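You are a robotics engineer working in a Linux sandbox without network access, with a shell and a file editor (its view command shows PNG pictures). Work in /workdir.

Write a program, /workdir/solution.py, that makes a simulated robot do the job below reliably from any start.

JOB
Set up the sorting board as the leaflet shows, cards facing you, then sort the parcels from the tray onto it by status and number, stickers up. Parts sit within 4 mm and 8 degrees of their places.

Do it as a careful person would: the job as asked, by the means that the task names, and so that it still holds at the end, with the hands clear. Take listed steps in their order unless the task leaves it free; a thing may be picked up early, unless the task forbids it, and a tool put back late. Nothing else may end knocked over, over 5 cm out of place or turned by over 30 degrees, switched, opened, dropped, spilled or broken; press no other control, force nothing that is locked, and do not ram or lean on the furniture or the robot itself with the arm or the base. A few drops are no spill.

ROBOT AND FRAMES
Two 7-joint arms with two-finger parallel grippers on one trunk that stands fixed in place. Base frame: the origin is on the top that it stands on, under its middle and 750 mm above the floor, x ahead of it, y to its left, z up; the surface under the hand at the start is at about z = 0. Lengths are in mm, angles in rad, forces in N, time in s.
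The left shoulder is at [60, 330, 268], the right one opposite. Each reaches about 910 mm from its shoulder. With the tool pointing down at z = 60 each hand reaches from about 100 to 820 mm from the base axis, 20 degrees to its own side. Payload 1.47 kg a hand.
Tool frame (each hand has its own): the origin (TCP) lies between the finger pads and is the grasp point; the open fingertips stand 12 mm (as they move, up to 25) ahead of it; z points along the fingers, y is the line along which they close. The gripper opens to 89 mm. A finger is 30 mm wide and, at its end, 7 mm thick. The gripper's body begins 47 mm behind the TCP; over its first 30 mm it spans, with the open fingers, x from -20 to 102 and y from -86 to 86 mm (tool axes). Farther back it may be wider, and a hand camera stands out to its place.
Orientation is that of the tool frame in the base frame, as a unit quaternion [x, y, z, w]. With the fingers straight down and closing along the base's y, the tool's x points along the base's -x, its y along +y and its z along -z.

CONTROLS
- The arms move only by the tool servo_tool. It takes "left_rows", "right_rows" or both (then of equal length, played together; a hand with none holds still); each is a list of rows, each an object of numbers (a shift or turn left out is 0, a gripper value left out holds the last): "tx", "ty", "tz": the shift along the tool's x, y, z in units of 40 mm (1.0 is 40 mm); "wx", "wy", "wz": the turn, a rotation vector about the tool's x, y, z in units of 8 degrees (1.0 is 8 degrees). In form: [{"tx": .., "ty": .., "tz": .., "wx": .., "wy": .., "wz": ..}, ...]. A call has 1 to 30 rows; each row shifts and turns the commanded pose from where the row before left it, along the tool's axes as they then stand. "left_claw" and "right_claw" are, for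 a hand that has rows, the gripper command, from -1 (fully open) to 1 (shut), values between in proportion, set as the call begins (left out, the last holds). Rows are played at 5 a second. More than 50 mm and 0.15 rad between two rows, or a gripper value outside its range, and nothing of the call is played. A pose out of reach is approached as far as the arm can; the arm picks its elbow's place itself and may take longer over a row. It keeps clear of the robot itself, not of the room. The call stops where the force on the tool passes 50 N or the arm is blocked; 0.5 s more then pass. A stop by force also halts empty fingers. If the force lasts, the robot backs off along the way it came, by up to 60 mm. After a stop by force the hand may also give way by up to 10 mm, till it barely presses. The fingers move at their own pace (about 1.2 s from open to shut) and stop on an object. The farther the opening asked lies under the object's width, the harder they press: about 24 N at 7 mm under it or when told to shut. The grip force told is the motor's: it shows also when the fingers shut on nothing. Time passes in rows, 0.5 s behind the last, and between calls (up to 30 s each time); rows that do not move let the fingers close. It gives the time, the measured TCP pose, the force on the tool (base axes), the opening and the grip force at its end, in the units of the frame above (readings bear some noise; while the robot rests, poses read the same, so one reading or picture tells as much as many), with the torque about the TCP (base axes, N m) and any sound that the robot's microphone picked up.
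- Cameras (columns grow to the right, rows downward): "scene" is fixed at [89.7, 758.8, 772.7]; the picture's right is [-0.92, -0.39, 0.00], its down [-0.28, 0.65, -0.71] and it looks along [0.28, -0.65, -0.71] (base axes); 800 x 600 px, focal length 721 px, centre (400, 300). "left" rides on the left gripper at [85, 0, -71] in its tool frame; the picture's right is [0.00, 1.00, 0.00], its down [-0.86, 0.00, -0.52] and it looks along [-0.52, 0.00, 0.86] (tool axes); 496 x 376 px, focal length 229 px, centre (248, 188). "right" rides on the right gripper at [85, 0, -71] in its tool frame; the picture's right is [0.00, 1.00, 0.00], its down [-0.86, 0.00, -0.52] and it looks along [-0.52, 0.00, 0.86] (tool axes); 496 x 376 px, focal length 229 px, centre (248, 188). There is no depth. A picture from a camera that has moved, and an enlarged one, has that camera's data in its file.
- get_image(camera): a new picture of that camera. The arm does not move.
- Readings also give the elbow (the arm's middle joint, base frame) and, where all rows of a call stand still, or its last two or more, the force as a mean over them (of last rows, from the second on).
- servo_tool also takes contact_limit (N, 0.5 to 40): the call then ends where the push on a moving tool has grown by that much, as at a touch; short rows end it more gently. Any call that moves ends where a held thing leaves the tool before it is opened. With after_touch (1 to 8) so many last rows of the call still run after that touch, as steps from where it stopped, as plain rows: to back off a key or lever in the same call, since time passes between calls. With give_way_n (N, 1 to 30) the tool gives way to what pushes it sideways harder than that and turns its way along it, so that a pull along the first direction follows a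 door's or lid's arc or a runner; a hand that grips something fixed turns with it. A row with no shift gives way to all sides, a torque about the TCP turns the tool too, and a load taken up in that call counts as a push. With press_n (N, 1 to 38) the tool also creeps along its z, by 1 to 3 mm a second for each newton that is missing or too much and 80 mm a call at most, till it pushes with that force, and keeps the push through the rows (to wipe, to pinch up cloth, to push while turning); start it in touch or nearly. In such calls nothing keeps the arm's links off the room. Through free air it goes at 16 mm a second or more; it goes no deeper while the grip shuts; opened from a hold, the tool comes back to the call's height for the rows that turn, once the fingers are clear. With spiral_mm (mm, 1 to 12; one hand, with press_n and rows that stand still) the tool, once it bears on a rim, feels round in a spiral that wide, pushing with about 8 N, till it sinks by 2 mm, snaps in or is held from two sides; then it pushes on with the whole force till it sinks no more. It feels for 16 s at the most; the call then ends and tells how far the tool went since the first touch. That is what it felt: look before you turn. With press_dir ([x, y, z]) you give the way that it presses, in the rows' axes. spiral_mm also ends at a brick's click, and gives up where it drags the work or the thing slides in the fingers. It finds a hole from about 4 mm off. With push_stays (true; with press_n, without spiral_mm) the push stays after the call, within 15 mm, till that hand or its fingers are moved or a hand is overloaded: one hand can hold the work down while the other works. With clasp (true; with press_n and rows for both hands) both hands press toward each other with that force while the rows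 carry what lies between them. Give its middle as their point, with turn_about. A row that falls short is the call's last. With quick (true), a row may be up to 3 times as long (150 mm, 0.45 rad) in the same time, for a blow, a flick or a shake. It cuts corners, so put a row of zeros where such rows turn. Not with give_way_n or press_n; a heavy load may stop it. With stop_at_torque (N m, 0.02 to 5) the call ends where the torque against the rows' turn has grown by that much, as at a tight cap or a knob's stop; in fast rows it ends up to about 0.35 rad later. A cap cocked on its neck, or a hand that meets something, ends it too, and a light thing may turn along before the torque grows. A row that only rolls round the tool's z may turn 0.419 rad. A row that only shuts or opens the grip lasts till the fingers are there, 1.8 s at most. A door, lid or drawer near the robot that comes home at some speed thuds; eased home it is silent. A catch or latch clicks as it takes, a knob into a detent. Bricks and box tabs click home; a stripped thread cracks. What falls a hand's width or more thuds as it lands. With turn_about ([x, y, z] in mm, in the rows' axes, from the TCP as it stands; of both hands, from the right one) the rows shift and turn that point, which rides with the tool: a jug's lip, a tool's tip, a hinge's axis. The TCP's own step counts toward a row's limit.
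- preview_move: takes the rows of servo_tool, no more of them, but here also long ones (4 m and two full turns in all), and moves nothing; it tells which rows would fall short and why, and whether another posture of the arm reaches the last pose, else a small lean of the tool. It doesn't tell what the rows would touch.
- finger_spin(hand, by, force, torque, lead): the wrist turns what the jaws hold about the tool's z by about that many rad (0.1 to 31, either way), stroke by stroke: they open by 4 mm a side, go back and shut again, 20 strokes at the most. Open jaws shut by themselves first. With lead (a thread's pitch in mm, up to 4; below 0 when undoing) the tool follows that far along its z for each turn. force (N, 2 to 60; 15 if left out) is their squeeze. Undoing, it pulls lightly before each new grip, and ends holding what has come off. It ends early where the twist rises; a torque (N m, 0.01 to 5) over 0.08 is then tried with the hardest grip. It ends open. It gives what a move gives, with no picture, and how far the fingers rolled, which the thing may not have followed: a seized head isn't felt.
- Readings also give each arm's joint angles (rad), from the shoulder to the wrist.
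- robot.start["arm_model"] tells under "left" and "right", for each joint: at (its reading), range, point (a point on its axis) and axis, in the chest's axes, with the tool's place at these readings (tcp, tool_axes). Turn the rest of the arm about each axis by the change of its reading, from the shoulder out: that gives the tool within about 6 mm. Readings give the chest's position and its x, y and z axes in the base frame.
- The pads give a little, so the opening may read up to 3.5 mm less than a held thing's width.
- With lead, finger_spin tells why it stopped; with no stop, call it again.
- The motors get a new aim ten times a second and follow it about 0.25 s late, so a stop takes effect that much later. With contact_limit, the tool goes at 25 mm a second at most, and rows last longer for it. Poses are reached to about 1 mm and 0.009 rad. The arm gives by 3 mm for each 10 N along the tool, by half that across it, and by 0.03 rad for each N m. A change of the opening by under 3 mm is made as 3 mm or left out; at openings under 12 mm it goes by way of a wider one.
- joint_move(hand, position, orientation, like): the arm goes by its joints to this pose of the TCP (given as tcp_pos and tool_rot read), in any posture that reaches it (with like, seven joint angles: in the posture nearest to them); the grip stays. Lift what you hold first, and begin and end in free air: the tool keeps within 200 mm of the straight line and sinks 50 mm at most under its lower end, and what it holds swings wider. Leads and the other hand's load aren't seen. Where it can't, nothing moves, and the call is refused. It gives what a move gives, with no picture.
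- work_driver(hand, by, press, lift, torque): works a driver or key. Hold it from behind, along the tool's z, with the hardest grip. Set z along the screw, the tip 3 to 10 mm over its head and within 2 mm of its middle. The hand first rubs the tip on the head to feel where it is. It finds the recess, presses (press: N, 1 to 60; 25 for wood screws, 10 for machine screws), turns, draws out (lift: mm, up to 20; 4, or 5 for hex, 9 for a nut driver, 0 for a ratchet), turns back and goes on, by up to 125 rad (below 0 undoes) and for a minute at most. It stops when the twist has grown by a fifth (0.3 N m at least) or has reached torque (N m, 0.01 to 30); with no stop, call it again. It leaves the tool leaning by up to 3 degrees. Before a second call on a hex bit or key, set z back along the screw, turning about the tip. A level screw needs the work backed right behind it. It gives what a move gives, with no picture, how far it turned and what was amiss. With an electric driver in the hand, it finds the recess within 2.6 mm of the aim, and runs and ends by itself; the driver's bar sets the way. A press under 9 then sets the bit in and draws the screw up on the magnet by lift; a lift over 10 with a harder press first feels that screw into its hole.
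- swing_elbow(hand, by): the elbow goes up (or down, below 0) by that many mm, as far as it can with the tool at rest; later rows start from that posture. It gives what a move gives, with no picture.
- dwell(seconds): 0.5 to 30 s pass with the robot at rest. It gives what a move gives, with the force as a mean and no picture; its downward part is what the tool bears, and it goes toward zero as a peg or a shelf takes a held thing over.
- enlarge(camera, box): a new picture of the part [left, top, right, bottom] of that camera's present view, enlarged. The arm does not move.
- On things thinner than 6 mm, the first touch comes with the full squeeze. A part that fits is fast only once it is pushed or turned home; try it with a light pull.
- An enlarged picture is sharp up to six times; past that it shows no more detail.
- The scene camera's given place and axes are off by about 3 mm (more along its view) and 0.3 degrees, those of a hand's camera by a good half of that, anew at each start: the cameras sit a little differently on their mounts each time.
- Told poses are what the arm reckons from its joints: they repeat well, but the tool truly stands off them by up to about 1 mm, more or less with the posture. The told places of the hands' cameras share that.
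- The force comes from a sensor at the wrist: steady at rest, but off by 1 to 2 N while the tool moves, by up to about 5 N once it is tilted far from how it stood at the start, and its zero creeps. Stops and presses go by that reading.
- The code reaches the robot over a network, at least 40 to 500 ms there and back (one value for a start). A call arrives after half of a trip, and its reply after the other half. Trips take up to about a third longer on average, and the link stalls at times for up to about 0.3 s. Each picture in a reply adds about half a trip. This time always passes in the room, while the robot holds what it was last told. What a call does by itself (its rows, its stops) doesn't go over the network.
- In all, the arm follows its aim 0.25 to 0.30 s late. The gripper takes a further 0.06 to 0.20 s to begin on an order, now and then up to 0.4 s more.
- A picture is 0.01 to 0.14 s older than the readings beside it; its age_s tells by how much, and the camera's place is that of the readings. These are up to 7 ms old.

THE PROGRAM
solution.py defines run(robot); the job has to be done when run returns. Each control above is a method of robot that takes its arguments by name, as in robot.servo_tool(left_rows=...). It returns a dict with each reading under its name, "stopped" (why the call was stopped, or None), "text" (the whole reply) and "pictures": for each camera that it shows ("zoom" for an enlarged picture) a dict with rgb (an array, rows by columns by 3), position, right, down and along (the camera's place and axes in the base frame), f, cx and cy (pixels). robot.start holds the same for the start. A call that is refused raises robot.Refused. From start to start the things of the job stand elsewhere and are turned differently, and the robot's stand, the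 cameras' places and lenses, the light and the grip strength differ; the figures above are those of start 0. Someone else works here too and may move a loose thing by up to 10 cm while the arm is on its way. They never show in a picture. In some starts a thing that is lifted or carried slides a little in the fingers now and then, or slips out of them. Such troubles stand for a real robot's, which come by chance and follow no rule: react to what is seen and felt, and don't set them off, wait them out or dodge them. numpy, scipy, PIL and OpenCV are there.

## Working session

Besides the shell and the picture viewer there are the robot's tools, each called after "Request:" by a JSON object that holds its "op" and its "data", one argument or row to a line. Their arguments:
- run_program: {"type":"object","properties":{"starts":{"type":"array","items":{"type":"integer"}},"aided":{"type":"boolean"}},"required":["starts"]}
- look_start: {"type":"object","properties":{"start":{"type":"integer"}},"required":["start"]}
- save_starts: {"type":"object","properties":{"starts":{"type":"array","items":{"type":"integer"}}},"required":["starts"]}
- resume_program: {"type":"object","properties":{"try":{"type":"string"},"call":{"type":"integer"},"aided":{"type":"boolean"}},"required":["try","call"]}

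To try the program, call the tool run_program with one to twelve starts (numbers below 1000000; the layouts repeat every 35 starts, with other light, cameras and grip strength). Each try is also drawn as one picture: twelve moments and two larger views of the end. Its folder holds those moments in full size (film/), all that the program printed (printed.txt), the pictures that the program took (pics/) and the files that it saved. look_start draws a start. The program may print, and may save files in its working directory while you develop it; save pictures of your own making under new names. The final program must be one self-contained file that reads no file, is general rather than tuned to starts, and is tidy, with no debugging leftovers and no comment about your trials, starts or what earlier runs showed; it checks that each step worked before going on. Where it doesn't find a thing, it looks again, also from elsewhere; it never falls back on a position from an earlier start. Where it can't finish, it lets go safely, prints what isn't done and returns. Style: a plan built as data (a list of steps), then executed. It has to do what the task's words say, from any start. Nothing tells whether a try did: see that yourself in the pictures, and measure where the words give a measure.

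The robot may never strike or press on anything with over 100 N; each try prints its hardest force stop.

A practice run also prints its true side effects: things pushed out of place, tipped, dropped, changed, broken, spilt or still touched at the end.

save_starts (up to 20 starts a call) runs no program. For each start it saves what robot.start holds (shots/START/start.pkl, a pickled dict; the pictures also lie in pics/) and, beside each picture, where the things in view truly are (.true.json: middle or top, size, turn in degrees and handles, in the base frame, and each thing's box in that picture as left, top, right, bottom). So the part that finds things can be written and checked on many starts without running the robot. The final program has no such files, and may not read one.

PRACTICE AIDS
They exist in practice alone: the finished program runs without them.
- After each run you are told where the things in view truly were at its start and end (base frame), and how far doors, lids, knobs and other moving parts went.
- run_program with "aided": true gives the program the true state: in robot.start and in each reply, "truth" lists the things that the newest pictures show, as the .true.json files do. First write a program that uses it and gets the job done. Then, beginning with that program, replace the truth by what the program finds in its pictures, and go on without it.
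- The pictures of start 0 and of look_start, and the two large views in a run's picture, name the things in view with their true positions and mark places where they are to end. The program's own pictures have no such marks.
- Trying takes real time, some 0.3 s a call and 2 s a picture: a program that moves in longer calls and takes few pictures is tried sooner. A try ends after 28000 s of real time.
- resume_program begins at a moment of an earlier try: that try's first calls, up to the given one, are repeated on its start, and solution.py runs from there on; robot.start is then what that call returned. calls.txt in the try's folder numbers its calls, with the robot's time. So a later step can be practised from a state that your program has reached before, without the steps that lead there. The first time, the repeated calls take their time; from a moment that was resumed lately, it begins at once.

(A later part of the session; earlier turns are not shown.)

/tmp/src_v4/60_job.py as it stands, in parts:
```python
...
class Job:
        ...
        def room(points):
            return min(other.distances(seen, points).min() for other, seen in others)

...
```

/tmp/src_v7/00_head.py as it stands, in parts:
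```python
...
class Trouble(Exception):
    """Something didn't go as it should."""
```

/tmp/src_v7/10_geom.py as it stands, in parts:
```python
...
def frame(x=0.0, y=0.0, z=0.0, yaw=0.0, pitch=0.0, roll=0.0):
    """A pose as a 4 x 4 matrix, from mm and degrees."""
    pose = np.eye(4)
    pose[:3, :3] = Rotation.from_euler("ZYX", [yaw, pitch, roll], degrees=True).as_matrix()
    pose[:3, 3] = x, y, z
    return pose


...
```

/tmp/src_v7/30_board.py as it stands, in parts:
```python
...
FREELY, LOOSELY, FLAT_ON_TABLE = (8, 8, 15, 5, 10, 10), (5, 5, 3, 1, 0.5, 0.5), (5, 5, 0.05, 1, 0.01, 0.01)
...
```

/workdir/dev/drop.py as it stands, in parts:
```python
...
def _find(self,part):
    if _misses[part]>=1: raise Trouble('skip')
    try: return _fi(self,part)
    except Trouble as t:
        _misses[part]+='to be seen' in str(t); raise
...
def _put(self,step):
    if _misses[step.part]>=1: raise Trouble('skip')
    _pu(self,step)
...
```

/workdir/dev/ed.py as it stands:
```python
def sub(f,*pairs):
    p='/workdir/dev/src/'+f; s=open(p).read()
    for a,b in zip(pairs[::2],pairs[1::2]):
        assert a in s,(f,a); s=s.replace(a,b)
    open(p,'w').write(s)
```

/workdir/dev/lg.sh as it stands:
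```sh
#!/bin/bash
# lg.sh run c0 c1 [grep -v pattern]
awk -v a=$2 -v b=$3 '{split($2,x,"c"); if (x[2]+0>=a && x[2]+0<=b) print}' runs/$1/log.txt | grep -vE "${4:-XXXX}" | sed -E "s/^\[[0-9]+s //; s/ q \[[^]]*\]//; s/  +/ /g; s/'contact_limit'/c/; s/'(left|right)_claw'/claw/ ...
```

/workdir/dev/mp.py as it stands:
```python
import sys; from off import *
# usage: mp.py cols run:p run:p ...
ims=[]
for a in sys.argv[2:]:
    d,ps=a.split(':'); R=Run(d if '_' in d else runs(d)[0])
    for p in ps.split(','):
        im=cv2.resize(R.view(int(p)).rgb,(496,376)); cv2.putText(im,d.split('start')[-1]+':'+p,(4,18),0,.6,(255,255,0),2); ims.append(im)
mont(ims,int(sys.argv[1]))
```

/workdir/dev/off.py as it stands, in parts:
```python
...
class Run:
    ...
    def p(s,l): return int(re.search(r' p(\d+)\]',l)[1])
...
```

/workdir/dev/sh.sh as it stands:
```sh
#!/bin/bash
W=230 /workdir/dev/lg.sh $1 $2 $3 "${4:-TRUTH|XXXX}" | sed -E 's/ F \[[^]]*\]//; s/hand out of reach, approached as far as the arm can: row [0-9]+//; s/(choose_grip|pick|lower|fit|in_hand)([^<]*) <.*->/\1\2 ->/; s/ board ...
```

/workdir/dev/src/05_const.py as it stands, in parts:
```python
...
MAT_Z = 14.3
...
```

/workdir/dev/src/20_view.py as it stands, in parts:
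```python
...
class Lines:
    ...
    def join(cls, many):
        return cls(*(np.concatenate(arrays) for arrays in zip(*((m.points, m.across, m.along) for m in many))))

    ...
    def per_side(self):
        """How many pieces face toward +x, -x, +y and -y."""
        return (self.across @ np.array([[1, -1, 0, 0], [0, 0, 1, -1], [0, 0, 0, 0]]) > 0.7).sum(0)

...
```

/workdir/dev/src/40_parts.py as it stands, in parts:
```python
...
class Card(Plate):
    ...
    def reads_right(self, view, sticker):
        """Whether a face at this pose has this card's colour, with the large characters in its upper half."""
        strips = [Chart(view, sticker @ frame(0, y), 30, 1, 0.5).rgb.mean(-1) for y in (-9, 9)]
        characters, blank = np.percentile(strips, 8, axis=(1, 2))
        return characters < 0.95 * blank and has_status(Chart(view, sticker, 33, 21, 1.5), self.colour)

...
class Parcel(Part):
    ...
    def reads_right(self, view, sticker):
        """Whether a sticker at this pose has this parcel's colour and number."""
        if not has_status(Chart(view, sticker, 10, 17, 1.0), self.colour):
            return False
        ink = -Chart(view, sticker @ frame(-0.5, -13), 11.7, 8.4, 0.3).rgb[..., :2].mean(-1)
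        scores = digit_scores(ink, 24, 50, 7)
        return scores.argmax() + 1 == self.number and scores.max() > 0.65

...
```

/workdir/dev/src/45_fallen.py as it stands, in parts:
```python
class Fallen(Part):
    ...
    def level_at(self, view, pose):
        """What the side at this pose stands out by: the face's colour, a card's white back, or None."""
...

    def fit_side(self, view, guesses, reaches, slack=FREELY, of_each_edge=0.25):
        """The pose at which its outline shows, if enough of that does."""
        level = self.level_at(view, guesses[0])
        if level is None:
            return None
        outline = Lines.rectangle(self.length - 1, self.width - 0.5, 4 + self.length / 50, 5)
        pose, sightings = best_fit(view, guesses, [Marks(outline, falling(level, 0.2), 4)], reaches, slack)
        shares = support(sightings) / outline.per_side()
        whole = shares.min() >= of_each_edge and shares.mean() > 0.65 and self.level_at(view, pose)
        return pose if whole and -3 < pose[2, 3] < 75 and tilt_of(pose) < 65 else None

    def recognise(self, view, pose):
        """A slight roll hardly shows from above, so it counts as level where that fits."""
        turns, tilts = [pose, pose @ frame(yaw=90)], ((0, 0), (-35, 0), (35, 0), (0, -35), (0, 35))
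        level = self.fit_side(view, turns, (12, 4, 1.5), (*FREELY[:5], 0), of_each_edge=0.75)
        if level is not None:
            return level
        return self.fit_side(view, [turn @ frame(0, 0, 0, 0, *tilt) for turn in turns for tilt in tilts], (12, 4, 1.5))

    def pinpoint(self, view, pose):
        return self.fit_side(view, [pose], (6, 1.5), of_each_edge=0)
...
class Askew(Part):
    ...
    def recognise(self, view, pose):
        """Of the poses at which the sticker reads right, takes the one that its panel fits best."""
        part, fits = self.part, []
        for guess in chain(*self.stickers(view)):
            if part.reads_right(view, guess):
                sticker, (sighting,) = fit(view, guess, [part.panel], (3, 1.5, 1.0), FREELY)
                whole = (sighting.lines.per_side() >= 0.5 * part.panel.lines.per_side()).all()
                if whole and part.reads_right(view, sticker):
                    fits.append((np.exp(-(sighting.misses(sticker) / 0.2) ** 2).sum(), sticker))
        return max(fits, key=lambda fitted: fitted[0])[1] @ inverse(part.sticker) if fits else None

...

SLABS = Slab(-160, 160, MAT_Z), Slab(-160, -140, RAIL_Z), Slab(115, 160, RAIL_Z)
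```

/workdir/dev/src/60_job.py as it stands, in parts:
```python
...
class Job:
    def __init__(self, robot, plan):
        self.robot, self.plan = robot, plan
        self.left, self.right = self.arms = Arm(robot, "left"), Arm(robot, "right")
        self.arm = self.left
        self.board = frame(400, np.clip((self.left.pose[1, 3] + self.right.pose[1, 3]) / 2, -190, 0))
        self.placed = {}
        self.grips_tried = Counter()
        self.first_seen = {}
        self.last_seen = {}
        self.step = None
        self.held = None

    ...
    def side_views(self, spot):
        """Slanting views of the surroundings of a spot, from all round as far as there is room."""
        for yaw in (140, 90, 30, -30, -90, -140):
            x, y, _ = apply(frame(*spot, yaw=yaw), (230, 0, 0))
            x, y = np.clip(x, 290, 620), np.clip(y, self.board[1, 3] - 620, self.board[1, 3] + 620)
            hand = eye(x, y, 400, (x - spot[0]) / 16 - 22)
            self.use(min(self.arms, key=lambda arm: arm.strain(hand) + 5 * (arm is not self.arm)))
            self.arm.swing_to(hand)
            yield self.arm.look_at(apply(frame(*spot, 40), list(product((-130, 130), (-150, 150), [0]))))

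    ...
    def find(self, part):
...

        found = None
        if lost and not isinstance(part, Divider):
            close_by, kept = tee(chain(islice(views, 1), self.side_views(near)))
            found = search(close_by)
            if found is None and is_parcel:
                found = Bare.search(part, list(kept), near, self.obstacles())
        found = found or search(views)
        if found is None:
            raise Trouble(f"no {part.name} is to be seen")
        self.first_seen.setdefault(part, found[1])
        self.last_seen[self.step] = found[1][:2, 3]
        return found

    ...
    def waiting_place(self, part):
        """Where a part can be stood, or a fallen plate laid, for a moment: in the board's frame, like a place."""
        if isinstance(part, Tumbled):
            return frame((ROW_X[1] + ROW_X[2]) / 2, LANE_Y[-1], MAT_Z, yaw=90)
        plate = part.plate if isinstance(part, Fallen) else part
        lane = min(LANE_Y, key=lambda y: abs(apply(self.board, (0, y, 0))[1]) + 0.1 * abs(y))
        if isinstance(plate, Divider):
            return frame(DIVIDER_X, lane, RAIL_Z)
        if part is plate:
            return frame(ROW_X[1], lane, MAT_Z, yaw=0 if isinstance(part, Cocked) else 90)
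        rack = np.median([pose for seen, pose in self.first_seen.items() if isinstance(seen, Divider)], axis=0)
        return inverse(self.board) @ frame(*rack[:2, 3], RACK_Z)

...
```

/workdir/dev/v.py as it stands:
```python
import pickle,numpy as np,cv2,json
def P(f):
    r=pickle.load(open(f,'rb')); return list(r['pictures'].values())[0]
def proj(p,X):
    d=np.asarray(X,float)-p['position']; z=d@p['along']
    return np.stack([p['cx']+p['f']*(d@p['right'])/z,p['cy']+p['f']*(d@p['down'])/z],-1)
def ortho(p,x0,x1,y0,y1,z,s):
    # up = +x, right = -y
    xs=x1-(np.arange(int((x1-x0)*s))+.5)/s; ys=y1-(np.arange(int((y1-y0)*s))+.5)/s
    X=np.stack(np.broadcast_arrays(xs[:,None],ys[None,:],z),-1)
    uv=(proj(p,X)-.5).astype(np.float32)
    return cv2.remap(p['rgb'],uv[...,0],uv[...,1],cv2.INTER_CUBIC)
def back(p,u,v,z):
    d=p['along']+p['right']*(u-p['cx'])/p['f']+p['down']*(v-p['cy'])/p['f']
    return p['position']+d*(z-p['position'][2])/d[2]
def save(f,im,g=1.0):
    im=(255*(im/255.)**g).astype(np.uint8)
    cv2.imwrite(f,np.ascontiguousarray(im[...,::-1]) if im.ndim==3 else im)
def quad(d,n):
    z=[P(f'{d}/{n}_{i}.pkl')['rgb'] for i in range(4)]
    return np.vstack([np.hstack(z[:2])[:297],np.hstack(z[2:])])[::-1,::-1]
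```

Request:
{"op": "run_program", "data": {
  "starts": [15,19,30,3,11],
  "aided": true
}}

```text
start 15: the program ran to its end; ended at 929 s after 589 calls; force stops 0; side effects: none; picture: runs/047_start15/film.png
truly, at the start (base frame, mm): sorting board middle [369.0, -94.0, 16.0], turned -90.0 degrees; short divider middle [299.0, -364.0, 31.0], turned -89.0 degrees; short divider middle [299.0, -398.0, 31.0], turned -89.0 degrees; short divider middle [300.0, -432.0, 31.0], turned -89.0 degrees; short divider middle [301.0, -466.0, 31.0], turned -89.0 degrees; short divider middle [302.0, -500.0, 31.0], turned -89.0 degrees; lane card middle [506.0, -472.0, 43.0], turned -89.0 degrees; lane card middle [466.0, -385.0, 43.0], turned -89.0 degrees; lane card middle [504.0, -384.0, 43.0], turned -89.0 degrees; lane card middle [468.0, -472.0, 43.0], turned -89.0 degrees; small parcel middle [461.0, 193.0, 25.0], turned -91.0 degrees; small parcel middle [249.0, 349.0, 22.0], turned -86.0 degrees; small parcel middle [249.0, 193.0, 28.0], turned -91.0 degrees; small parcel middle [461.0, 271.0, 25.0], turned -94.0 degrees; small parcel middle [461.0, 427.0, 21.0], turned -93.0 degrees; small parcel middle [355.0, 349.0, 27.0], turned -88.0 degrees
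truly, at the end (base frame, mm): sorting board middle [369.0, -94.0, 16.0], turned -90.0 degrees; short divider middle [356.0, 107.0, 37.0], turned -90.0 degrees; short divider middle [356.0, 7.0, 37.0], turned -90.0 degrees; short divider middle [356.0, -94.0, 37.0], turned -90.0 degrees; short divider middle [356.0, -194.0, 37.0], turned -90.0 degrees; short divider middle [357.0, -293.0, 37.0], turned -90.0 degrees; lane card middle [514.0, 57.0, 49.0], turned -90.0 degrees; lane card middle [513.0, -43.0, 49.0], turned -90.0 degrees; lane card middle [514.0, -144.0, 49.0], turned -90.0 degrees; lane card middle [465.0, -354.0, 48.0], turned -28.0 degrees; small parcel middle [461.0, 193.0, 25.0], turned -91.0 degrees; small parcel middle [249.0, 349.0, 22.0], turned -86.0 degrees; small parcel middle [249.0, 193.0, 28.0], turned -91.0 degrees; small parcel middle [461.0, 271.0, 25.0], turned -94.0 degrees; small parcel middle [461.0, 427.0, 21.0], turned -93.0 degrees; small parcel middle [355.0, 349.0, 27.0], turned -88.0 degrees

start 19: the program ran to its end; ended at 728 s after 496 calls; force stops 0; side effects: none; picture: runs/047_start19/film.png
truly, at the start (base frame, mm): sorting board middle [319.0, -91.0, 16.0], turned -93.0 degrees; short divider middle [278.0, -376.0, 31.0], turned -87.0 degrees; short divider middle [280.0, -409.0, 31.0], turned -87.0 degrees; short divider middle [281.0, -443.0, 31.0], turned -87.0 degrees; short divider middle [283.0, -477.0, 31.0], turned -87.0 degrees; short divider middle [284.0, -511.0, 31.0], turned -87.0 degrees; lane card middle [488.0, -478.0, 43.0], turned -87.0 degrees; lane card middle [446.0, -392.0, 43.0], turned -87.0 degrees; lane card middle [484.0, -390.0, 43.0], turned -87.0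 degrees; lane card middle [450.0, -480.0, 43.0], turned -87.0 degrees; small parcel middle [461.0, 193.0, 25.0], turned -91.0 degrees; small parcel middle [249.0, 349.0, 22.0], turned -86.0 degrees; small parcel middle [249.0, 193.0, 28.0], turned -91.0 degrees; small parcel middle [461.0, 271.0, 25.0], turned -94.0 degrees; small parcel middle [461.0, 427.0, 21.0], turned -93.0 degrees; small parcel middle [355.0, 349.0, 27.0], turned -88.0 degrees
truly, at the end (base frame, mm): sorting board middle [319.0, -91.0, 16.0], turned -93.0 degrees; short divider middle [318.0, 109.0, 37.0], turned -93.0 degrees; short divider middle [312.0, 9.0, 37.0], turned -93.0 degrees; short divider middle [308.0, -91.0, 37.0], turned -93.0 degrees; short divider middle [301.0, -191.0, 37.0], turned -93.0 degrees; short divider middle [295.0, -291.0, 37.0], turned -93.0 degrees; lane card middle [473.0, 50.0, 49.0], turned -93.0 degrees; lane card middle [310.0, -39.0, 49.0], turned -93.0 degrees; lane card middle [484.0, -390.0, 43.0], turned -87.0 degrees; lane card middle [450.0, -480.0, 43.0], turned -87.0 degrees; small parcel middle [461.0, 193.0, 25.0], turned -91.0 degrees; small parcel middle [249.0, 349.0, 22.0], turned -86.0 degrees; small parcel middle [249.0, 193.0, 28.0], turned -91.0 degrees; small parcel middle [461.0, 271.0, 25.0], turned -94.0 degrees; small parcel middle [461.0, 427.0, 21.0], turned -93.0 degrees; small parcel middle [355.0, 349.0, 27.0], turned -88.0 degrees

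start 30: the program ran to its end; ended at 970 s after 642 calls; force stops 0; side effects: none; picture: runs/047_start30/film.png
truly, at the start (base frame, mm): sorting board middle [364.0, -94.0, 16.0], turned -88.0 degrees; short divider middle [298.0, -366.0, 31.0], turned -87.0 degrees; short divider middle [300.0, -400.0, 31.0], turned -87.0 degrees; short divider middle [302.0, -434.0, 31.0], turned -87.0 degrees; short divider middle [304.0, -468.0, 31.0], turned -87.0 degrees; short divider middle [306.0, -502.0, 31.0], turned -87.0 degrees; lane card middle [509.0, -466.0, 43.0], turned -87.0 degrees; lane card middle [466.0, -381.0, 43.0], turned -87.0 degrees; lane card middle [504.0, -379.0, 43.0], turned -87.0 degrees; lane card middle [471.0, -469.0, 43.0], turned -87.0 degrees; small parcel middle [461.0, 193.0, 25.0], turned -91.0 degrees; small parcel middle [249.0, 349.0, 22.0], turned -86.0 degrees; small parcel middle [249.0, 193.0, 28.0], turned -91.0 degrees; small parcel middle [461.0, 271.0, 25.0], turned -94.0 degrees; small parcel middle [461.0, 427.0, 21.0], turned -93.0 degrees; small parcel middle [355.0, 349.0, 27.0], turned -88.0 degrees
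truly, at the end (base frame, mm): sorting board middle [364.0, -94.0, 16.0], turned -88.0 degrees; short divider middle [345.0, 106.0, 37.0], turned -88.0 degrees; short divider middle [348.0, 6.0, 37.0], turned -88.0 degrees; short divider middle [351.0, -95.0, 37.0], turned -88.0 degrees; short divider middle [354.0, -193.0, 37.0], turned -88.0 degrees; short divider middle [357.0, -294.0, 37.0], turned -88.0 degrees; lane card middle [505.0, 61.0, 49.0], turned -88.0 degrees; lane card middle [508.0, -39.0, 49.0], turned -89.0 degrees; lane card middle [510.0, -139.0, 49.0], turned -89.0 degrees; lane card middle [513.0, -239.0, 49.0], turned -88.0 degrees; small parcel middle [461.0, 193.0, 25.0], turned -91.0 degrees; small parcel middle [249.0, 349.0, 22.0], turned -86.0 degrees; small parcel middle [249.0, 193.0, 28.0], turned -91.0 degrees; small parcel middle [461.0, 271.0, 25.0], turned -94.0 degrees; small parcel middle [461.0, 427.0, 21.0], turned -93.0 degrees; small parcel middle [355.0, 349.0, 27.0], turned -88.0 degrees

start 3: the program ran to its end; ended at 521 s after 364 calls; force stops 0; side effects: none; picture: runs/047_start3/film.png
truly, at the start (base frame, mm): sorting board middle [317.0, 1.0, 16.0], turned -89.0 degrees; short divider middle [337.0, -264.0, 31.0], turned -88.0 degrees; short divider middle [339.0, -298.0, 31.0], turned -88.0 degrees; short divider middle [340.0, -332.0, 31.0], turned -88.0 degrees; short divider middle [342.0, -365.0, 31.0], turned -88.0 degrees; short divider middle [343.0, -399.0, 31.0], turned -88.0 degrees; lane card middle [547.0, -367.0, 43.0], turned -88.0 degrees; lane card middle [505.0, -281.0, 43.0], turned -88.0 degrees; lane card middle [543.0, -279.0, 43.0], turned -88.0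 degrees; lane card middle [509.0, -368.0, 43.0], turned -88.0 degrees; small parcel middle [461.0, 293.0, 25.0], turned -91.0 degrees; small parcel middle [249.0, 449.0, 22.0], turned -86.0 degrees; small parcel middle [249.0, 293.0, 28.0], turned -91.0 degrees; small parcel middle [461.0, 371.0, 25.0], turned -94.0 degrees; small parcel middle [461.0, 527.0, 21.0], turned -93.0 degrees; small parcel middle [355.0, 449.0, 27.0], turned -88.0 degrees
truly, at the end (base frame, mm): sorting board middle [317.0, 1.0, 16.0], turned -89.0 degrees; short divider middle [301.0, 201.0, 37.0], turned -89.0 degrees; short divider middle [302.0, 102.0, 37.0], turned -89.0 degrees; short divider middle [305.0, 1.0, 37.0], turned -89.0 degrees; short divider middle [306.0, -99.0, 37.0], turned -89.0 degrees; short divider middle [309.0, -198.0, 37.0], turned -89.0 degrees; lane card middle [426.0, 40.0, 54.0], turned -178.0 degrees; lane card middle [505.0, -280.0, 43.0], turned -88.0 degrees; lane card middle [543.0, -279.0, 43.0], turned -88.0 degrees; lane card middle [509.0, -368.0, 43.0], turned -88.0 degrees; small parcel middle [461.0, 293.0, 25.0], turned -91.0 degrees; small parcel middle [249.0, 449.0, 22.0], turned -86.0 degrees; small parcel middle [249.0, 293.0, 28.0], turned -91.0 degrees; small parcel middle [461.0, 371.0, 25.0], turned -94.0 degrees; small parcel middle [461.0, 527.0, 21.0], turned -93.0 degrees; small parcel middle [355.0, 449.0, 27.0], turned -88.0 degrees

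start 11: the program ran to its end; ended at 782 s after 545 calls; force stops 0; side effects: none; picture: runs/047_start11/film.png
truly, at the start (base frame, mm): sorting board middle [285.0, -5.0, 16.0], turned 2.0 degrees; short divider middle [320.0, -268.0, 31.0], turned -85.0 degrees; short divider middle [323.0, -302.0, 31.0], turned -85.0 degrees; short divider middle [326.0, -336.0, 31.0], turned -85.0 degrees; short divider middle [328.0, -370.0, 31.0], turned -85.0 degrees; short divider middle [331.0, -403.0, 31.0], turned -85.0 degrees; lane card middle [534.0, -363.0, 43.0], turned -85.0 degrees; lane card middle [488.0, -278.0, 43.0], turned -85.0 degrees; lane card middle [526.0, -275.0, 43.0], turned -85.0 degrees; lane card middle [496.0, -366.0, 43.0], turned -85.0 degrees; small parcel middle [461.0, 293.0, 25.0], turned -91.0 degrees; small parcel middle [249.0, 449.0, 22.0], turned -86.0 degrees; small parcel middle [249.0, 293.0, 28.0], turned -91.0 degrees; small parcel middle [461.0, 371.0, 25.0], turned -94.0 degrees; small parcel middle [461.0, 527.0, 21.0], turned -93.0 degrees; small parcel middle [355.0, 449.0, 27.0], turned -88.0 degrees
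truly, at the end (base frame, mm): sorting board middle [285.0, -5.0, 16.0], turned 2.0 degrees; short divider middle [86.0, -27.0, 37.0], turned 2.0 degrees; short divider middle [186.0, -22.0, 37.0], turned 2.0 degrees; short divider middle [286.0, -19.0, 37.0], turned 2.0 degrees; short divider middle [385.0, -14.0, 37.0], turned 2.0 degrees; short divider middle [486.0, -11.0, 37.0], turned 2.0 degrees; lane card middle [129.0, 134.0, 49.0], turned 3.0 degrees; lane card middle [336.0, -75.0, 16.0], turned -168.0 degrees; lane card middle [526.0, -275.0, 43.0], turned -85.0 degrees; lane card middle [496.0, -366.0, 43.0], turned -85.0 degrees; small parcel middle [461.0, 293.0, 25.0], turned -91.0 degrees; small parcel middle [249.0, 449.0, 22.0], turned -86.0 degrees; small parcel middle [249.0, 293.0, 28.0], turned -91.0 degrees; small parcel middle [461.0, 371.0, 25.0], turned -94.0 degrees; small parcel middle [461.0, 527.0, 21.0], turned -93.0 degrees; small parcel middle [355.0, 449.0, 27.0], turned -88.0 degrees
```

```bash
cd /workdir; cat > dev/ev.sh <<'E'
#!/bin/bash
for f in /workdir/runs/$1*/log.txt; do echo "== $f" | cut -d/ -f4; grep -E "PRINT| find |DROP|TRUTH ${2:-lane}|CRASH" $f | grep -vE "skip|purpose" | awk '/DROP/{on=1} !on{next} /TRUTH/{t=$0;next}{if(t)print t; t="";print}' | sed -E 's/^\[[0-9]+s //; s/ +/ /g; s/\.0\b//g; s/find [a-z]+ [a-z]+ -> //' | cut -c1-110; done
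E
chmod +x dev/ev.sh; dev/ev.sh 047
```

```text
047_start11
c270 p81] DROP yellow card
c280 p87] (fallen yellow card, <346.7 -237.3 14.9 20 4.8 -8.2>)
c314 p95] TRUTH lane card 326 -335 11 -1 90 80 5 70
c316 p95] PRINT yellow card: it had fallen over
c325 p101] (fallen yellow card, <325 -334.6 14.6 -0.4 2.2 0>)
c362 p109] TRUTH lane card 335 -19 49 -177 0 80 5 70
c365 p109] PRINT yellow card: it had fallen over
c385 p122] (yellow card, <334.5 -19.9 84.3 2.6 -0 0>)
c399 p125] TRUTH lane card 129 134 49 3 0 80 5 70
c414 p132] (blue card, <487.7 -277.7 76.8 94.8 0 0>)
c424 p133] TRUTH lane card 336 -75 16 -168 90 80 5 70
c424 p133] DROP blue card
c434 p139] (fallen blue card, <336.8 -75.8 20 12.2 2.3 0>)
c442 p142] PRINT blue card: the fallen blue card isn't where it was
c451 p148] (fallen blue card, <336.8 -75.8 20.1 -167.8 -2.2 0>)
c459 p151] PRINT blue card: the fallen blue card isn't where it was
c468 p157] (fallen blue card, <336.7 -75.7 20 12.2 2.2 -0>)
c476 p160] PRINT blue card: the fallen blue card isn't where it was
c485 p166] (fallen blue card, <336.7 -75.8 20 -167.8 -2.3 0>)
c493 p169] PRINT blue card: the fallen blue card isn't where it was
c502 p175] (fallen blue card, <336.5 -75.8 20.2 -167.8 -2.2 0>)
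c510 p178] PRINT blue card: the fallen blue card isn't where it was
c519 p184] (fallen blue card, <336.6 -76 20.3 -167.8 -2.2 0>)
c527 p187] PRINT blue card: the fallen blue card isn't where it was
c536 p193] (fallen blue card, <336.7 -76.2 20.1 -167.8 -2.3 0>)
c544 p196] PRINT blue card: the fallen blue card isn't where it was
c544 p196] PRINT FAILED blue card
047_start15
c204 p68] DROP yellow card
c223 p81] (tumbled yellow card, <471 -89 54.3 -98.2 -89.9 -172.1>)
c238 p85] TRUTH lane card 331 -44 49 0 0 80 5 70
c240 p85] PRINT yellow card: it had fallen over
c257 p97] (yellow card, <331.9 -42.5 84 179.7 0 -0>)
c271 p100] TRUTH lane card 514 57 49 -90 0 80 5 70
c285 p107] (blue card, <467.3 -384 79.4 91.5 -0 -0>)
c295 p108] TRUTH lane card 465 -156 54 -180 90 80 5 70
c295 p108] DROP blue card
c311 p118] (tumbled blue card, <466.9 -189.3 53.7 -82.1 -89.7 172.5>)
c326 p122] TRUTH lane card 330 -42 49 0 0 80 5 70
c328 p122] PRINT blue card: it had fallen over
c343 p132] (blue card, <331.1 -41.2 82.3 -179.9 0 0>)
c357 p135] TRUTH lane card 513 -43 49 -90 0 80 5 70
c371 p142] (green card, <505.3 -382.7 77.5 91.5 0 0>)
c381 p143] TRUTH lane card 541 -353 15 -89 112 80 5 70
c381 p143] DROP green card
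c391 p149] (fallen green card, <542.2 -351 22.9 91.3 1 23.4>)
c429 p157] TRUTH lane card 359 -40 49 91 0 80 5 70
c431 p157] PRINT green card: it had fallen over
c442 p164] (green card, <357.8 -41.7 85 -89.4 0 0>)
c456 p167] TRUTH lane card 514 -144 49 -90 0 80 5 70
c475 p176] (red card, <469.8 -471.8 75.3 91.5 -0 0>)
c485 p177] TRUTH lane card 466 -354 48 -178 90 80 5 70
c485 p177] DROP red card
c486 p177] TRUTH lane card 465 -354 48 -28 90 80 5 70
c589 p240] PRINT red card: no red card is to be seen
c589 p240] PRINT FAILED red card
047_start19
c215 p70] DROP yellow card
c230 p79] (tumbled yellow card, <432.6 99.4 54.2 -40.7 89.9 -127.1>)
c245 p83] TRUTH lane card 286 -42 49 177 0 80 5 70
c247 p83] PRINT yellow card: it had fallen over
c265 p94] (tumbled yellow card, <286.3 -41.5 85.3 -2.9 -0.1 -0.2>)
c280 p98] TRUTH lane card 311 -42 49 -4 0 80 5 70
c282 p98] PRINT yellow card: it had fallen over
c302 p110] (yellow card, <312 -42.5 84.6 176.8 0 0>)
c324 p115] TRUTH lane card 473 50 49 -93 0 80 5 70
c338 p122] (blue card, <445.5 -392.4 79 93.3 -0 0>)
c348 p123] TRUTH lane card 376 -151 16 -93 90 80 5 70
c348 p123] DROP blue card
c358 p129] (fallen blue card, <376.2 -151.1 21 87.5 2 -0>)
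c386 p135] TRUTH lane card 310 -39 49 -93 0 80 5 70
c388 p135] PRINT blue card: it had fallen over
c496 p207] PRINT blue card: no blue card is to be seen
c496 p207] PRINT FAILED blue card
047_start3
c200 p66] DROP yellow card
c249 p99] (fallen yellow card, <647.5 -59.6 73.5 97.9 -11.2 -30.8>)
c258 p102] PRINT yellow card: the fallen yellow card isn't where it was
c364 p174] PRINT yellow card: no yellow card is to be seen
c364 p174] PRINT FAILED yellow card
047_start30
c326 p90] DROP yellow card
c344 p102] (tumbled yellow card, <473.7 -182.7 54.3 -11.3 -89.8 105.5>)
c359 p106] TRUTH lane card 322 -43 49 2 0 80 5 70
c361 p106] PRINT yellow card: it had fallen over
c377 p117] (yellow card, <322.9 -43 83.4 -178.5 0 0>)
c393 p120] TRUTH lane card 505 61 49 -88 0 80 5 70
c405 p127] (blue card, <466.6 -375.8 78.3 93.3 0 0>)
c415 p128] TRUTH lane card 461 -228 54 2 90 80 5 70
c415 p128] DROP blue card
c432 p139] (tumbled blue card, <459.9 -193 53.3 152.9 89.7 61.4>)
c447 p143] TRUTH lane card 322 -45 49 -179 0 80 5 70
c449 p143] PRINT blue card: it had fallen over
c465 p154] (blue card, <322 -43.7 84 1.2 0 0>)
c487 p159] TRUTH lane card 508 -39 49 -89 0 80 5 70
c501 p166] (green card, <504.3 -373.6 78.6 93.2 0 0>)
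c511 p167] TRUTH lane card 479 -235 67 -88 40 80 5 70
c511 p167] DROP green card
c526 p176] (tumbled green card, <479.9 -257.5 92.3 91.5 -39.7 0.2>)
c540 p180] TRUTH lane card 350 -43 49 1 0 80 5 70
c543 p180] PRINT green card: it had fallen over
c558 p190] (green card, <351 -42.5 82 -179 0 0>)
c572 p193] TRUTH lane card 510 -139 49 -89 0 80 5 70
c590 p202] (red card, <471.6 -463.5 75.7 93.2 -0 -0>)
c600 p203] TRUTH lane card 466 -399 43 -87 0 80 5 70
c600 p203] DROP red card
c619 p214] (red card, <465.8 -398.4 75.5 93.3 -0 0>)
c634 p217] TRUTH lane card 513 -239 49 -88 0 80 5 70
c642 p220] PRINT Done
```

```bash
cd /workdir; W=130 dev/sh.sh 047_start19 394 422 | grep -v "\. s"; echo; W=130 dev/sh.sh 047_start11 436 440; echo;  W=130 dev/sh.sh 047_start3 207 232 | tail -22; cd dev; python3 mp.py 4 047_start11:142 047_start19:139,140 047_start15:183,188,189 047_start3:72,79
```

```text
c394 p138] . j l 0 <348.1 -41.1 388.7 0.1 -16.1 -0.1> w 88.90 0
c397 p141] fit -> (<317.9 -41.4 113 -93.3 0 0>, ([ 3 3 0 23]))
c398 p142] fit -> (<383.3 -1.4 78 176.7 0 0>, ([ 0 0 0 24]))
c399 p143] fit -> (<390.8 -87.8 78.1 -3.3 0 0>, ([ 2 0 0 24]))
c400 p144] fit -> (<361.9 -181.6 78.2 -3.3 0 0>, ([ 0 0 0 24]))
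c400 p144] fit -> (<298.3 -223.7 9.5 174.4 -9.4 87.6>, ([0 0 0 0]))
c401 p144] . j l 0 <239.5 106.3 301 0.4 -23.4 -0.1> w 88.90 0
c403 p146] fit -> (<310.1 -39 82.6 86.7 0 0>, ([ 3 3 0 24]))
c404 p147] fit -> (<236.2 24.2 78.1 -3.2 0 0>, ([ 0 0 0 24]))
c405 p147] . j l 0 <257.4 188.7 302 0 -22.1 0> w 88.90 0
c407 p149] fit -> (<388.1 157.8 78 -0.1 0 0>, ([ 0 0 0 24]))
c408 p149] . j l 0 <436.4 74 315.6 0 -9.8 -0.1> w 88.90 0
c410 p151] fit -> (<309.1 -39.4 81.3 -93.3 0 0>, ([ 3 3 0 24]))
c412 p152] fit -> (<318.6 -39.1 96.5 -93.3 0 0>, ([ 3 3 0 23]))
c413 p152] fit -> (<364.5 -26.8 61.6 -49.6 65.6 -54.9>, ([0 0 3 4]))
c414 p152] . j l 0 <437.5 -155.1 315.9 0.2 -9.8 0> w 88.90 0
c415 p153] fit -> (<352.9 -58 64.9 137.5 73.8 144>, ([0 1 3 4]))
c416 p153] . j l 0 <258.1 -270.8 302.6 -0.1 -22.3 0.1> w 88.90 0
c417 p154] fit -> (<369.2 -80.9 100.2 -108.8 -68.1 -167.5>, ([0 0 3 0]))
c417 p154] fit -> (<303.1 -235.3 146.2 -85.1 -73.8 -7>, ([0 0 0 0]))
c417 p154] fit -> (<302 -236.5 146.2 -126.2 87.9 -34.7>, ([0 2 1 0]))
c417 p154] fit -> (<299.8 -219.5 18.9 178.2 -2.3 62.5>, ([0 0 0 0]))
c417 p154] fit -> (<299.7 -220.5 18.9 178 -1 -76.8>, ([0 0 0 0]))
c417 p154] fit -> (<370.9 -69 83.7 -105.2 -67 -172.7>, ([0 0 2 0]))
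c418 p154] . j l 0 <240.5 -189.2 300.8 -0.1 -23.4 0.1> w 88.90 0
c420 p156] fit -> (<310.1 -38.3 83.2 86.7 0 0>, ([ 3 3 0 24]))
c421 p156] . j l 0 <349 -90.7 388.6 0 -16 0.1> w 88.90 0

c437 p141] choose_grip fallen blue card -> (12.56, right, <24 0 8.8 0 0 0>, 0)
c437 p141] choose_grip fallen blue card -> (84.21, right, <0 0 4.9 0 0 0>, 0)
c438 p141] . s r 8 <361.8 -70.2 135.4 12.2 2.3 -0.2> w 88.90 0
c439 p141] . s r 3 <363.3 -70.4 87.1 12.2 2.6 0.2> w 88.90 0

c220 p77] fit -> (<464.6 129.3 78.2 -98.4 22 -95>, ([ 0 5 13 0]))
c221 p77] . j l 0 <358.7 -76.8 301.9 -0.2 -22.1 0.3> w 88.80 0
c222 p78] fit -> (<318.8 183.2 138.9 101.5 44.1 111.7>, ([0 0 0 0]))
c222 p78] fit -> (<318.1 183.2 139 -63.5 -41.6 58>, ([0 0 0 0]))
c222 p78] fit -> (<454.6 255.7 53.5 -6.5 2.5 77.1>, ([0 0 0 0]))
c223 p78] . j l 0 <251 5.4 296.3 -0.1 -29.8 -0.1> w 88.80 0
c225 p80] bfit -> <485.3 187.5 41.3 90.3 6.1 0> [ 7 0 5 13] [ 7 0 5 13]
c225 p80] bfit -> <498.3 206.4 17.1 84.9 13.6 -6.6> [ 7 0 5 13] [ 7 0 5 13]
c226 p81] bfit -> <515.3 10.9 18.3 91.5 4.4 0> [ 0 0 0 13] [ 0 0 0 13]
c226 p81] bfit -> <503.8 12.5 26.4 83.5 15.6 -19.5> [ 0 0 10 13] [ 0 0 10 13]
c226 p81] fit -> (<428.6 242.8 90 -31.9 -31.1 52.3>, ([1 0 9 0]))
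c226 p81] fit -> (<442.2 264 70.4 -4.5 -4.9 71>, ([2 0 9 0]))
c226 p81] fit -> (<446.8 277.4 61.2 145.9 32.1 -97>, ([ 0 6 1 10]))
c226 p81] fit -> (<422.9 33.1 54.4 -159.3 -88.8 160.5>, ([ 8 3 13 13]))
c227 p81] . j l 0 <348.3 160.9 388.2 -0.1 -16 0> w 88.80 0
c230 p84] fit -> (<420.1 47 80.2 91.4 0 0>, ([ 3 3 0 21]))
c230 p84] fit -> (<437.7 -1.1 110.8 143.9 -61 37.3>, ([0 5 0 1]))
c230 p84] fit -> (<435.8 -0.5 111.4 -118.6 57.1 66.3>, ([0 4 0 0]))
c230 p84] fit -> (<439.8 -11 85.7 140.2 -58.3 41.7>, ([0 5 0 0]))
c230 p84] fit -> (<437.9 -10.8 86.4 -122.6 60.1 64.6>, ([0 5 0 0]))
c230 p84] fit -> (<464.5 -14.3 73.7 -92.6 65 90>, ([0 5 0 0]))
c231 p84] . j l 0 <498.5 160.4 388.1 -0.1 -16 0> w 88.80 0
```

View /workdir/dev/a.png

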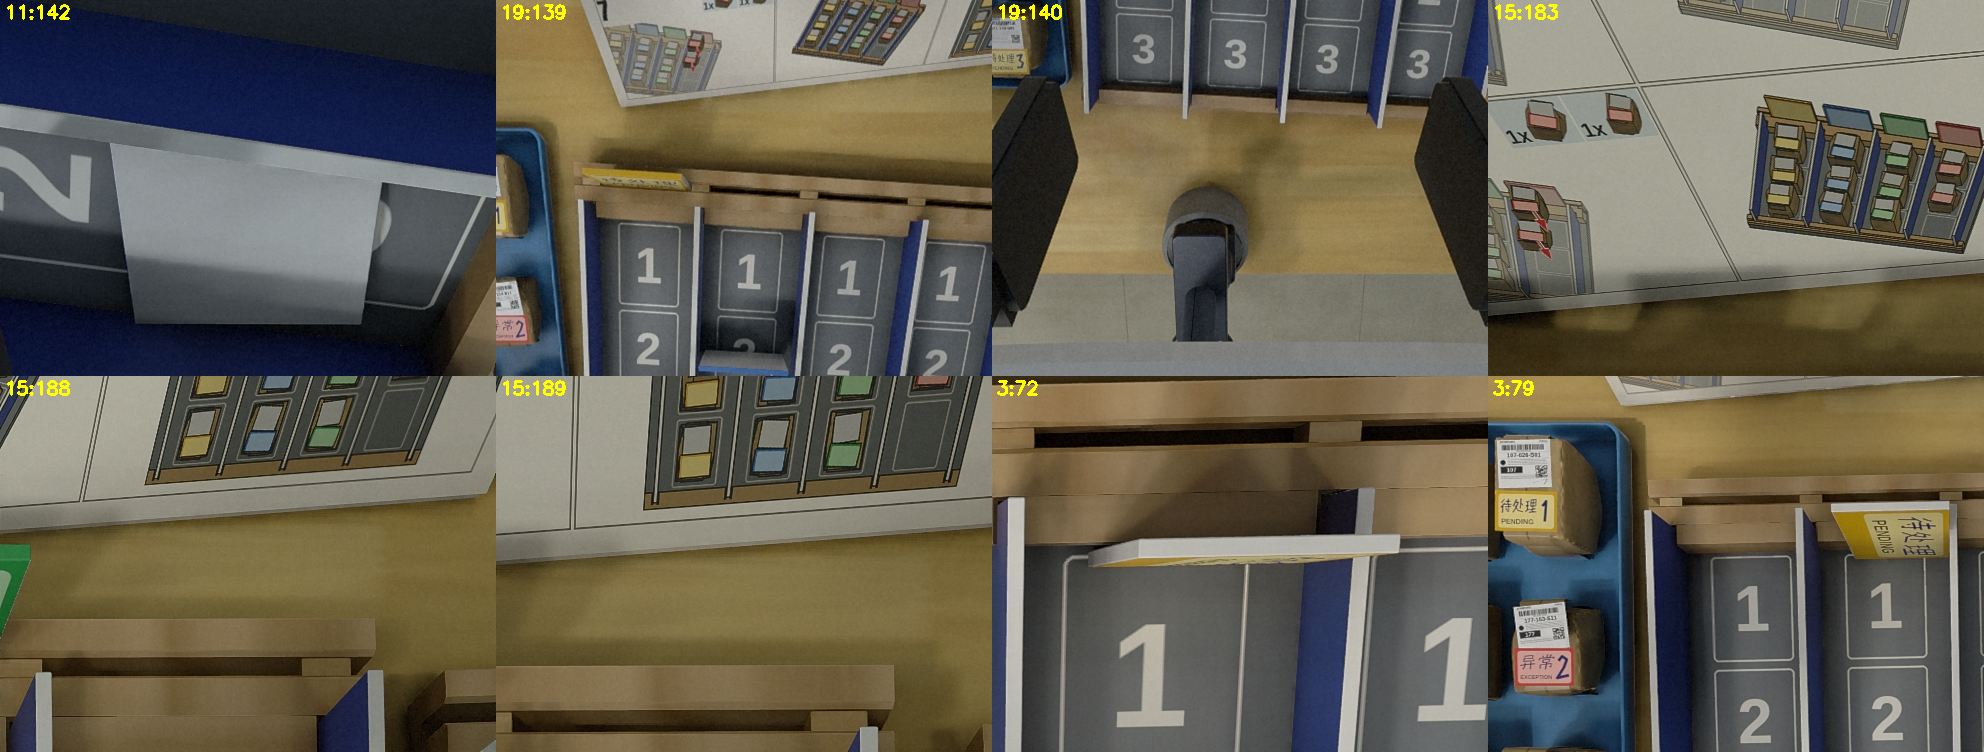

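```bash
cd /workdir; W=130 dev/sh.sh 047_start15 490 520 | grep -E "\. j|\] fit" | grep -v "0 0 0 0"| head -30; cd dev; python3 - <<'E'
from off import *
R=Run('047_start15'); ps=[R.p(l)+1 for l in R.lines if '. j ' in l and 181<R.p(l)<203]
os.system('python3 mp.py 4 047_start15:'+','.join(map(str,sorted(set(ps))[:8])))
E
```

```text
c492 p180] . j r 0 <400.8 -245.8 388 -0.2 -16 0.4> w 88.80 0
c497 p185] fit -> (<572.8 -280.5 79.7 94.3 0 0>, ([ 2 2 0 22]))
c499 p186] fit -> (<572.4 -270.7 79.8 94.2 0 0>, ([ 0 1 0 16]))
c501 p186] . j r 0 <257 -97.7 294 -0.1 -32.6 0> w 88.80 0
c503 p188] fit -> (<550.6 -259.2 68.1 94.2 0 0>, ([ 3 3 0 23]))
c505 p189] fit -> (<550.2 -249.9 67.4 94.3 0 0>, ([ 0 2 0 16]))
c506 p189] fit -> (<476.9 -377.4 30.6 -54.3 11.5 -53.2>, ([ 8 3 13 4]))
c506 p189] fit -> (<470.9 -368.3 39 125.2 -86.2 -124.9>, ([ 7 4 13 12]))
c506 p189] fit -> (<485 -388.3 15.4 4.1 62.4 -34.6>, ([ 8 2 4 12]))
c507 p190] fit -> (<475.2 -375.8 34.2 -54.3 12.1 -52.7>, ([ 8 1 13 2]))
c507 p190] fit -> (<471.9 -370.4 36.6 125.2 -86.6 -125>, ([ 8 4 13 13]))
c507 p190] fit -> (<463.2 -358.3 55.2 101.7 -18.4 -82.3>, ([ 8 4 4 13]))
c507 p190] fit -> (<480.7 -382.6 23.1 3.4 62.5 -35.4>, ([ 8 2 4 13]))
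c507 p190] fit -> (<473.7 -371.2 38.6 -58.8 8.5 -55.8>, ([ 8 3 2 13]))
c507 p190] fit -> (<475 -374.9 31.9 124.8 -85.3 -125.3>, ([ 8 3 13 13]))
c507 p190] fit -> (<462.8 -357.4 56 101.9 -18.9 -82.3>, ([ 8 6 4 13]))
c507 p190] fit -> (<471 -366.2 43.4 -3.7 62.2 -38.1>, ([ 1 8 4 13]))
c507 p190] fit -> (<473.2 -370.2 39.8 -58.8 8.6 -55.7>, ([ 8 3 3 13]))
c507 p190] fit -> (<480.1 -382.8 24.6 124.5 -82.3 -126.1>, ([ 8 2 13 13]))
c507 p190] fit -> (<469.2 -367 45.1 101.2 -17.7 -83.2>, ([ 7 8 1 13]))
c507 p190] fit -> (<470.6 -365.5 44 -3.2 62.3 -37.7>, ([ 2 8 4 13]))
c509 p191] fit -> (<468.8 -363.4 42.8 137.3 -86.8 -136.9>, ([ 8 2 13 13]))
c509 p191] fit -> (<487.9 -383.9 6.3 101.3 -17.7 -77.1>, ([ 8 3 2 13]))
c509 p191] fit -> (<505.2 -399.2 -25.5 45 53.9 -4.8>, ([ 8 1 3 13]))
c509 p191] fit -> (<470.3 -364.9 41.2 137 -85.5 -137>, ([ 8 3 13 13]))
c509 p191] fit -> (<492.4 -388.2 -1.7 100.9 -17.1 -77.3>, ([ 8 3 4 13]))
c509 p191] fit -> (<483.7 -375.3 17.8 34.8 57.7 -7.5>, ([ 2 8 4 13]))
c509 p191] fit -> (<470.3 -364.9 41 136.9 -85.5 -137>, ([ 8 3 13 13]))
c509 p191] fit -> (<479.7 -375.2 22.5 102.8 -20.2 -79.3>, ([ 4 8 3 13]))
c509 p191] fit -> (<484.6 -376.4 16.1 34.2 57.9 -8.3>, ([ 1 8 4 13]))
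```

View /workdir/dev/a.png

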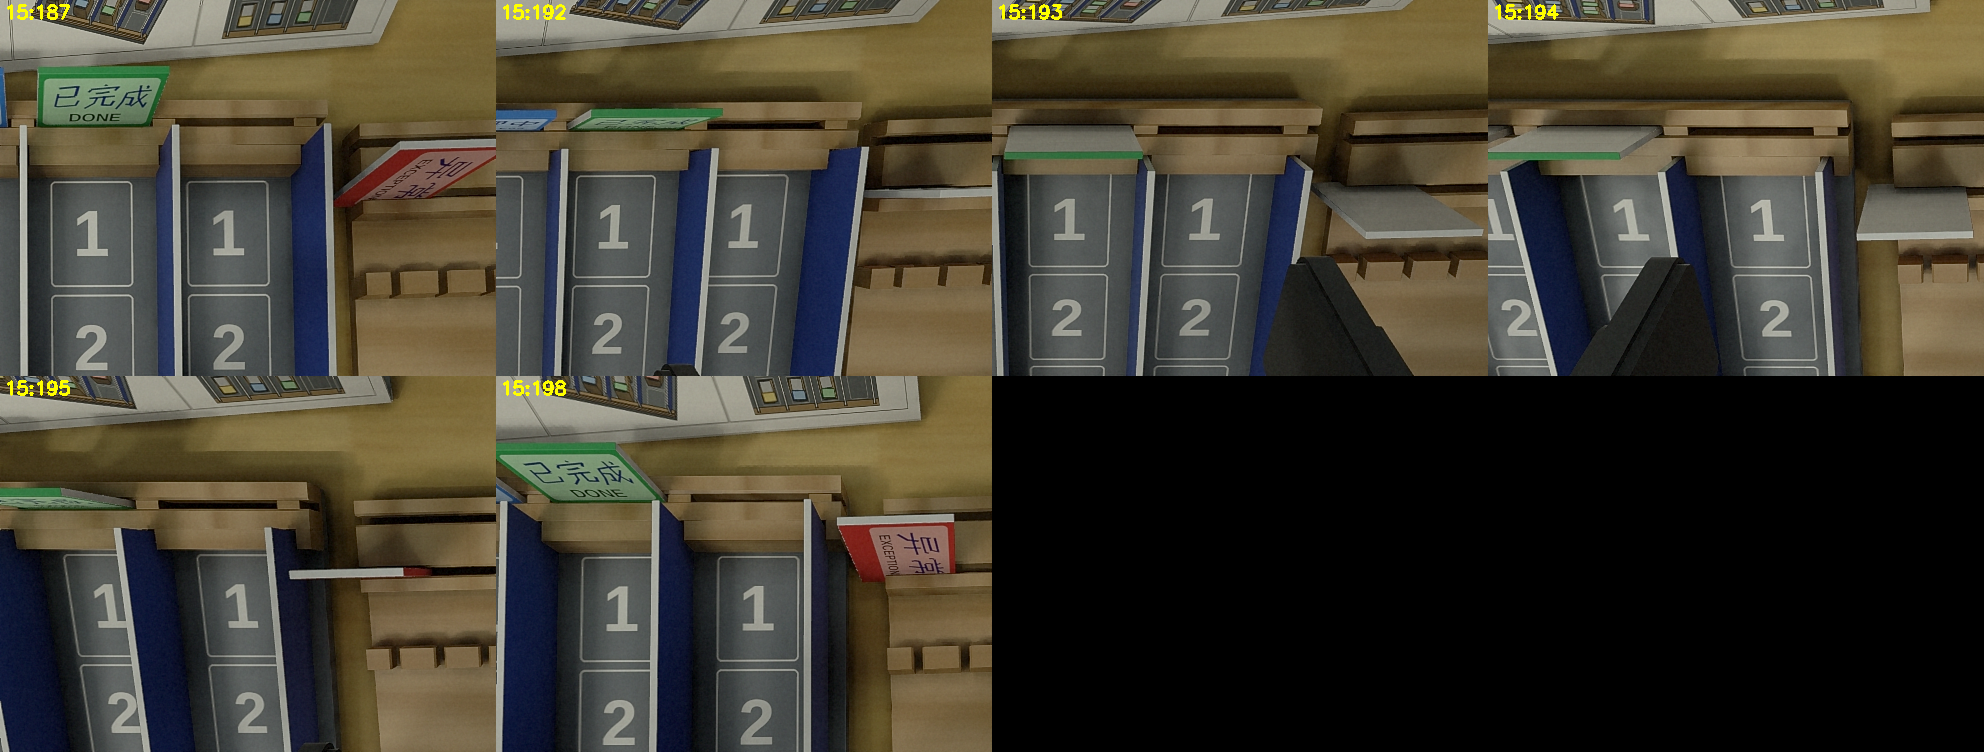

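```bash
cd /workdir/dev; python3 - <<'E'
from ed import sub
sub('45_fallen.py',
'''                whole = (sighting.lines.per_side() >= 0.5 * part.panel.lines.per_side()).all()
                if whole and part.reads_right(view, sticker):
''','''                shares = sighting.lines.per_side() / part.panel.lines.per_side()
                if shares.min() >= 0.25 and shares.mean() > 0.7 and part.reads_right(view, sticker):
''',
'''    def fit_side(self, view, guesses, reaches, slack=FREELY, of_each_edge=0.25):
        """The pose at which its outline shows, if enough of that does."""
        level = self.level_at(view, guesses[0])
        if level is None:
            return None
''','''    def fit_side(self, view, guesses, reaches, slack=FREELY, of_each_edge=0.25):
        """The pose at which its outline shows, if enough of that does."""
        level = self.level_at(view, guesses[0]) or whiteness
''',
'''shares.mean() > 0.65 and self.level_at(view, pose)
''','''shares.mean() > 0.65
''',
'''        turns, tilts = [pose, pose @ frame(yaw=90)], ((0, 0), (-35, 0), (35, 0), (0, -35), (0, 35))
        level = self.fit_side(view, turns, (12, 4, 1.5), (*FREELY[:5], 0), of_each_edge=0.75)
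        if level is not None:
            return level
        return self.fit_side(view, [turn @ frame(0, 0, 0, 0, *tilt) for turn in turns for tilt in tilts], (12, 4, 1.5))
''','''        turns, tilts = [pose, pose @ frame(yaw=90)], ((0, 0), (-35, 0), (35, 0), (0, -35), (0, 35))
        tilted = [turn @ frame(pitch=pitch, roll=roll) for turn in turns for pitch, roll in tilts]
        pose = self.fit_side(view, turns, (12, 4, 1.5), (*FREELY[:5], 0), of_each_edge=0.75)
        if pose is None:
            pose = self.fit_side(view, tilted, (12, 4, 1.5))
        return pose if pose is not None and self.level_at(view, pose) else None
''')
sub('60_job.py',
'''yaw=0 if isinstance(part, Cocked) else 90)''','''XX)''',', MAT_Z, XX)',', MAT_Z)',
'''        self.last_seen[self.step] = found[1][:2, 3]
''','''        self.last_seen.setdefault(self.step, found[1][:2, 3])
''',
'''        if found is None:
            raise Trouble(f"no {part.name} is to be seen")
''','''        if found is None:
            self.vain_searches += 1
            raise Trouble(f"no {part.name} is to be seen")
''',
'''        self.step = None
''','''        self.vain_searches = 0
        self.step = None
''',
'''        """Slanting views of the surroundings of a spot, from all round as far as there is room."""
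''','''        """Slanting views of a spot from all round as far as there is room; other ones after a search in vain."""
''',
'frame(*spot, yaw=yaw), (230','frame(*spot, yaw=yaw + 35 * self.vain_searches), (230')
E
cd ..; sed -i "s/if _misses\[part\]>=1/if _misses[part]>=2/; s/if _misses\[step.part\]>=1/if _misses[step.part]>=2/" dev/drop.py; echo 'SEED=3; KINDS=(Card,)' > dev/k.py; dev/mk.sh dev/trace.py dev/drop.py dev/k.py; dev/pr.sh 047_start30 2>/dev/null | head -5; grep PRINT runs/047_start30/log.txt | head -8
```

```text
1711 solution.py
[0s c0 p0] PRINT MODE Card
[520s c327 p90] PRINT yellow card: dropped on purpose
[574s c361 p106] PRINT yellow card: it had fallen over
[649s c416 p128] PRINT blue card: dropped on purpose
[698s c449 p143] PRINT blue card: it had fallen over
[786s c512 p167] PRINT green card: dropped on purpose
[836s c543 p180] PRINT green card: it had fallen over
[914s c601 p203] PRINT red card: dropped on purpose
```

```bash
cd /workdir; grep -E ">> put|camera_mount|REFUSED" runs/047_start30/log.txt | head -12 | cut -c1-100; grep -c "out of reach" runs/047_start30/log.txt; grep "out of reach" runs/047_start30/log.txt | head -3 | cut -c1-330
```

```text
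[35s c25 p8]    camera_mount (, , , , , ) <362.3 -93.5 0.0 1.6 0.0 0.0> -> (<0.6 -0.4 -0.7 0.0 0.1 0
[70s c48 p16]    camera_mount (, , , , , ) <362.3 -90.8 0.0 1.6 0.0 0.0> -> (<0.8 -1.3 -3.7 0.1 0.1 
[70s c48 p16] >> put  divider 1
[135s c87 p27] >> put  divider 2
[177s c115 p36] >> put  divider 3
[314s c197 p55] >> put  divider 4
[353s c224 p64] >> put  divider 5
[489s c306 p83] >> put  yellow card
[520s c327 p90] >> put  yellow card
[554s c353 p105] >> put_back  tumbled yellow card <308.5 -44.7 79.9 1.4 -65.0 0.0>
[574s c361 p106] >> put  yellow card
[622s c399 p123] >> put  blue card
0
```

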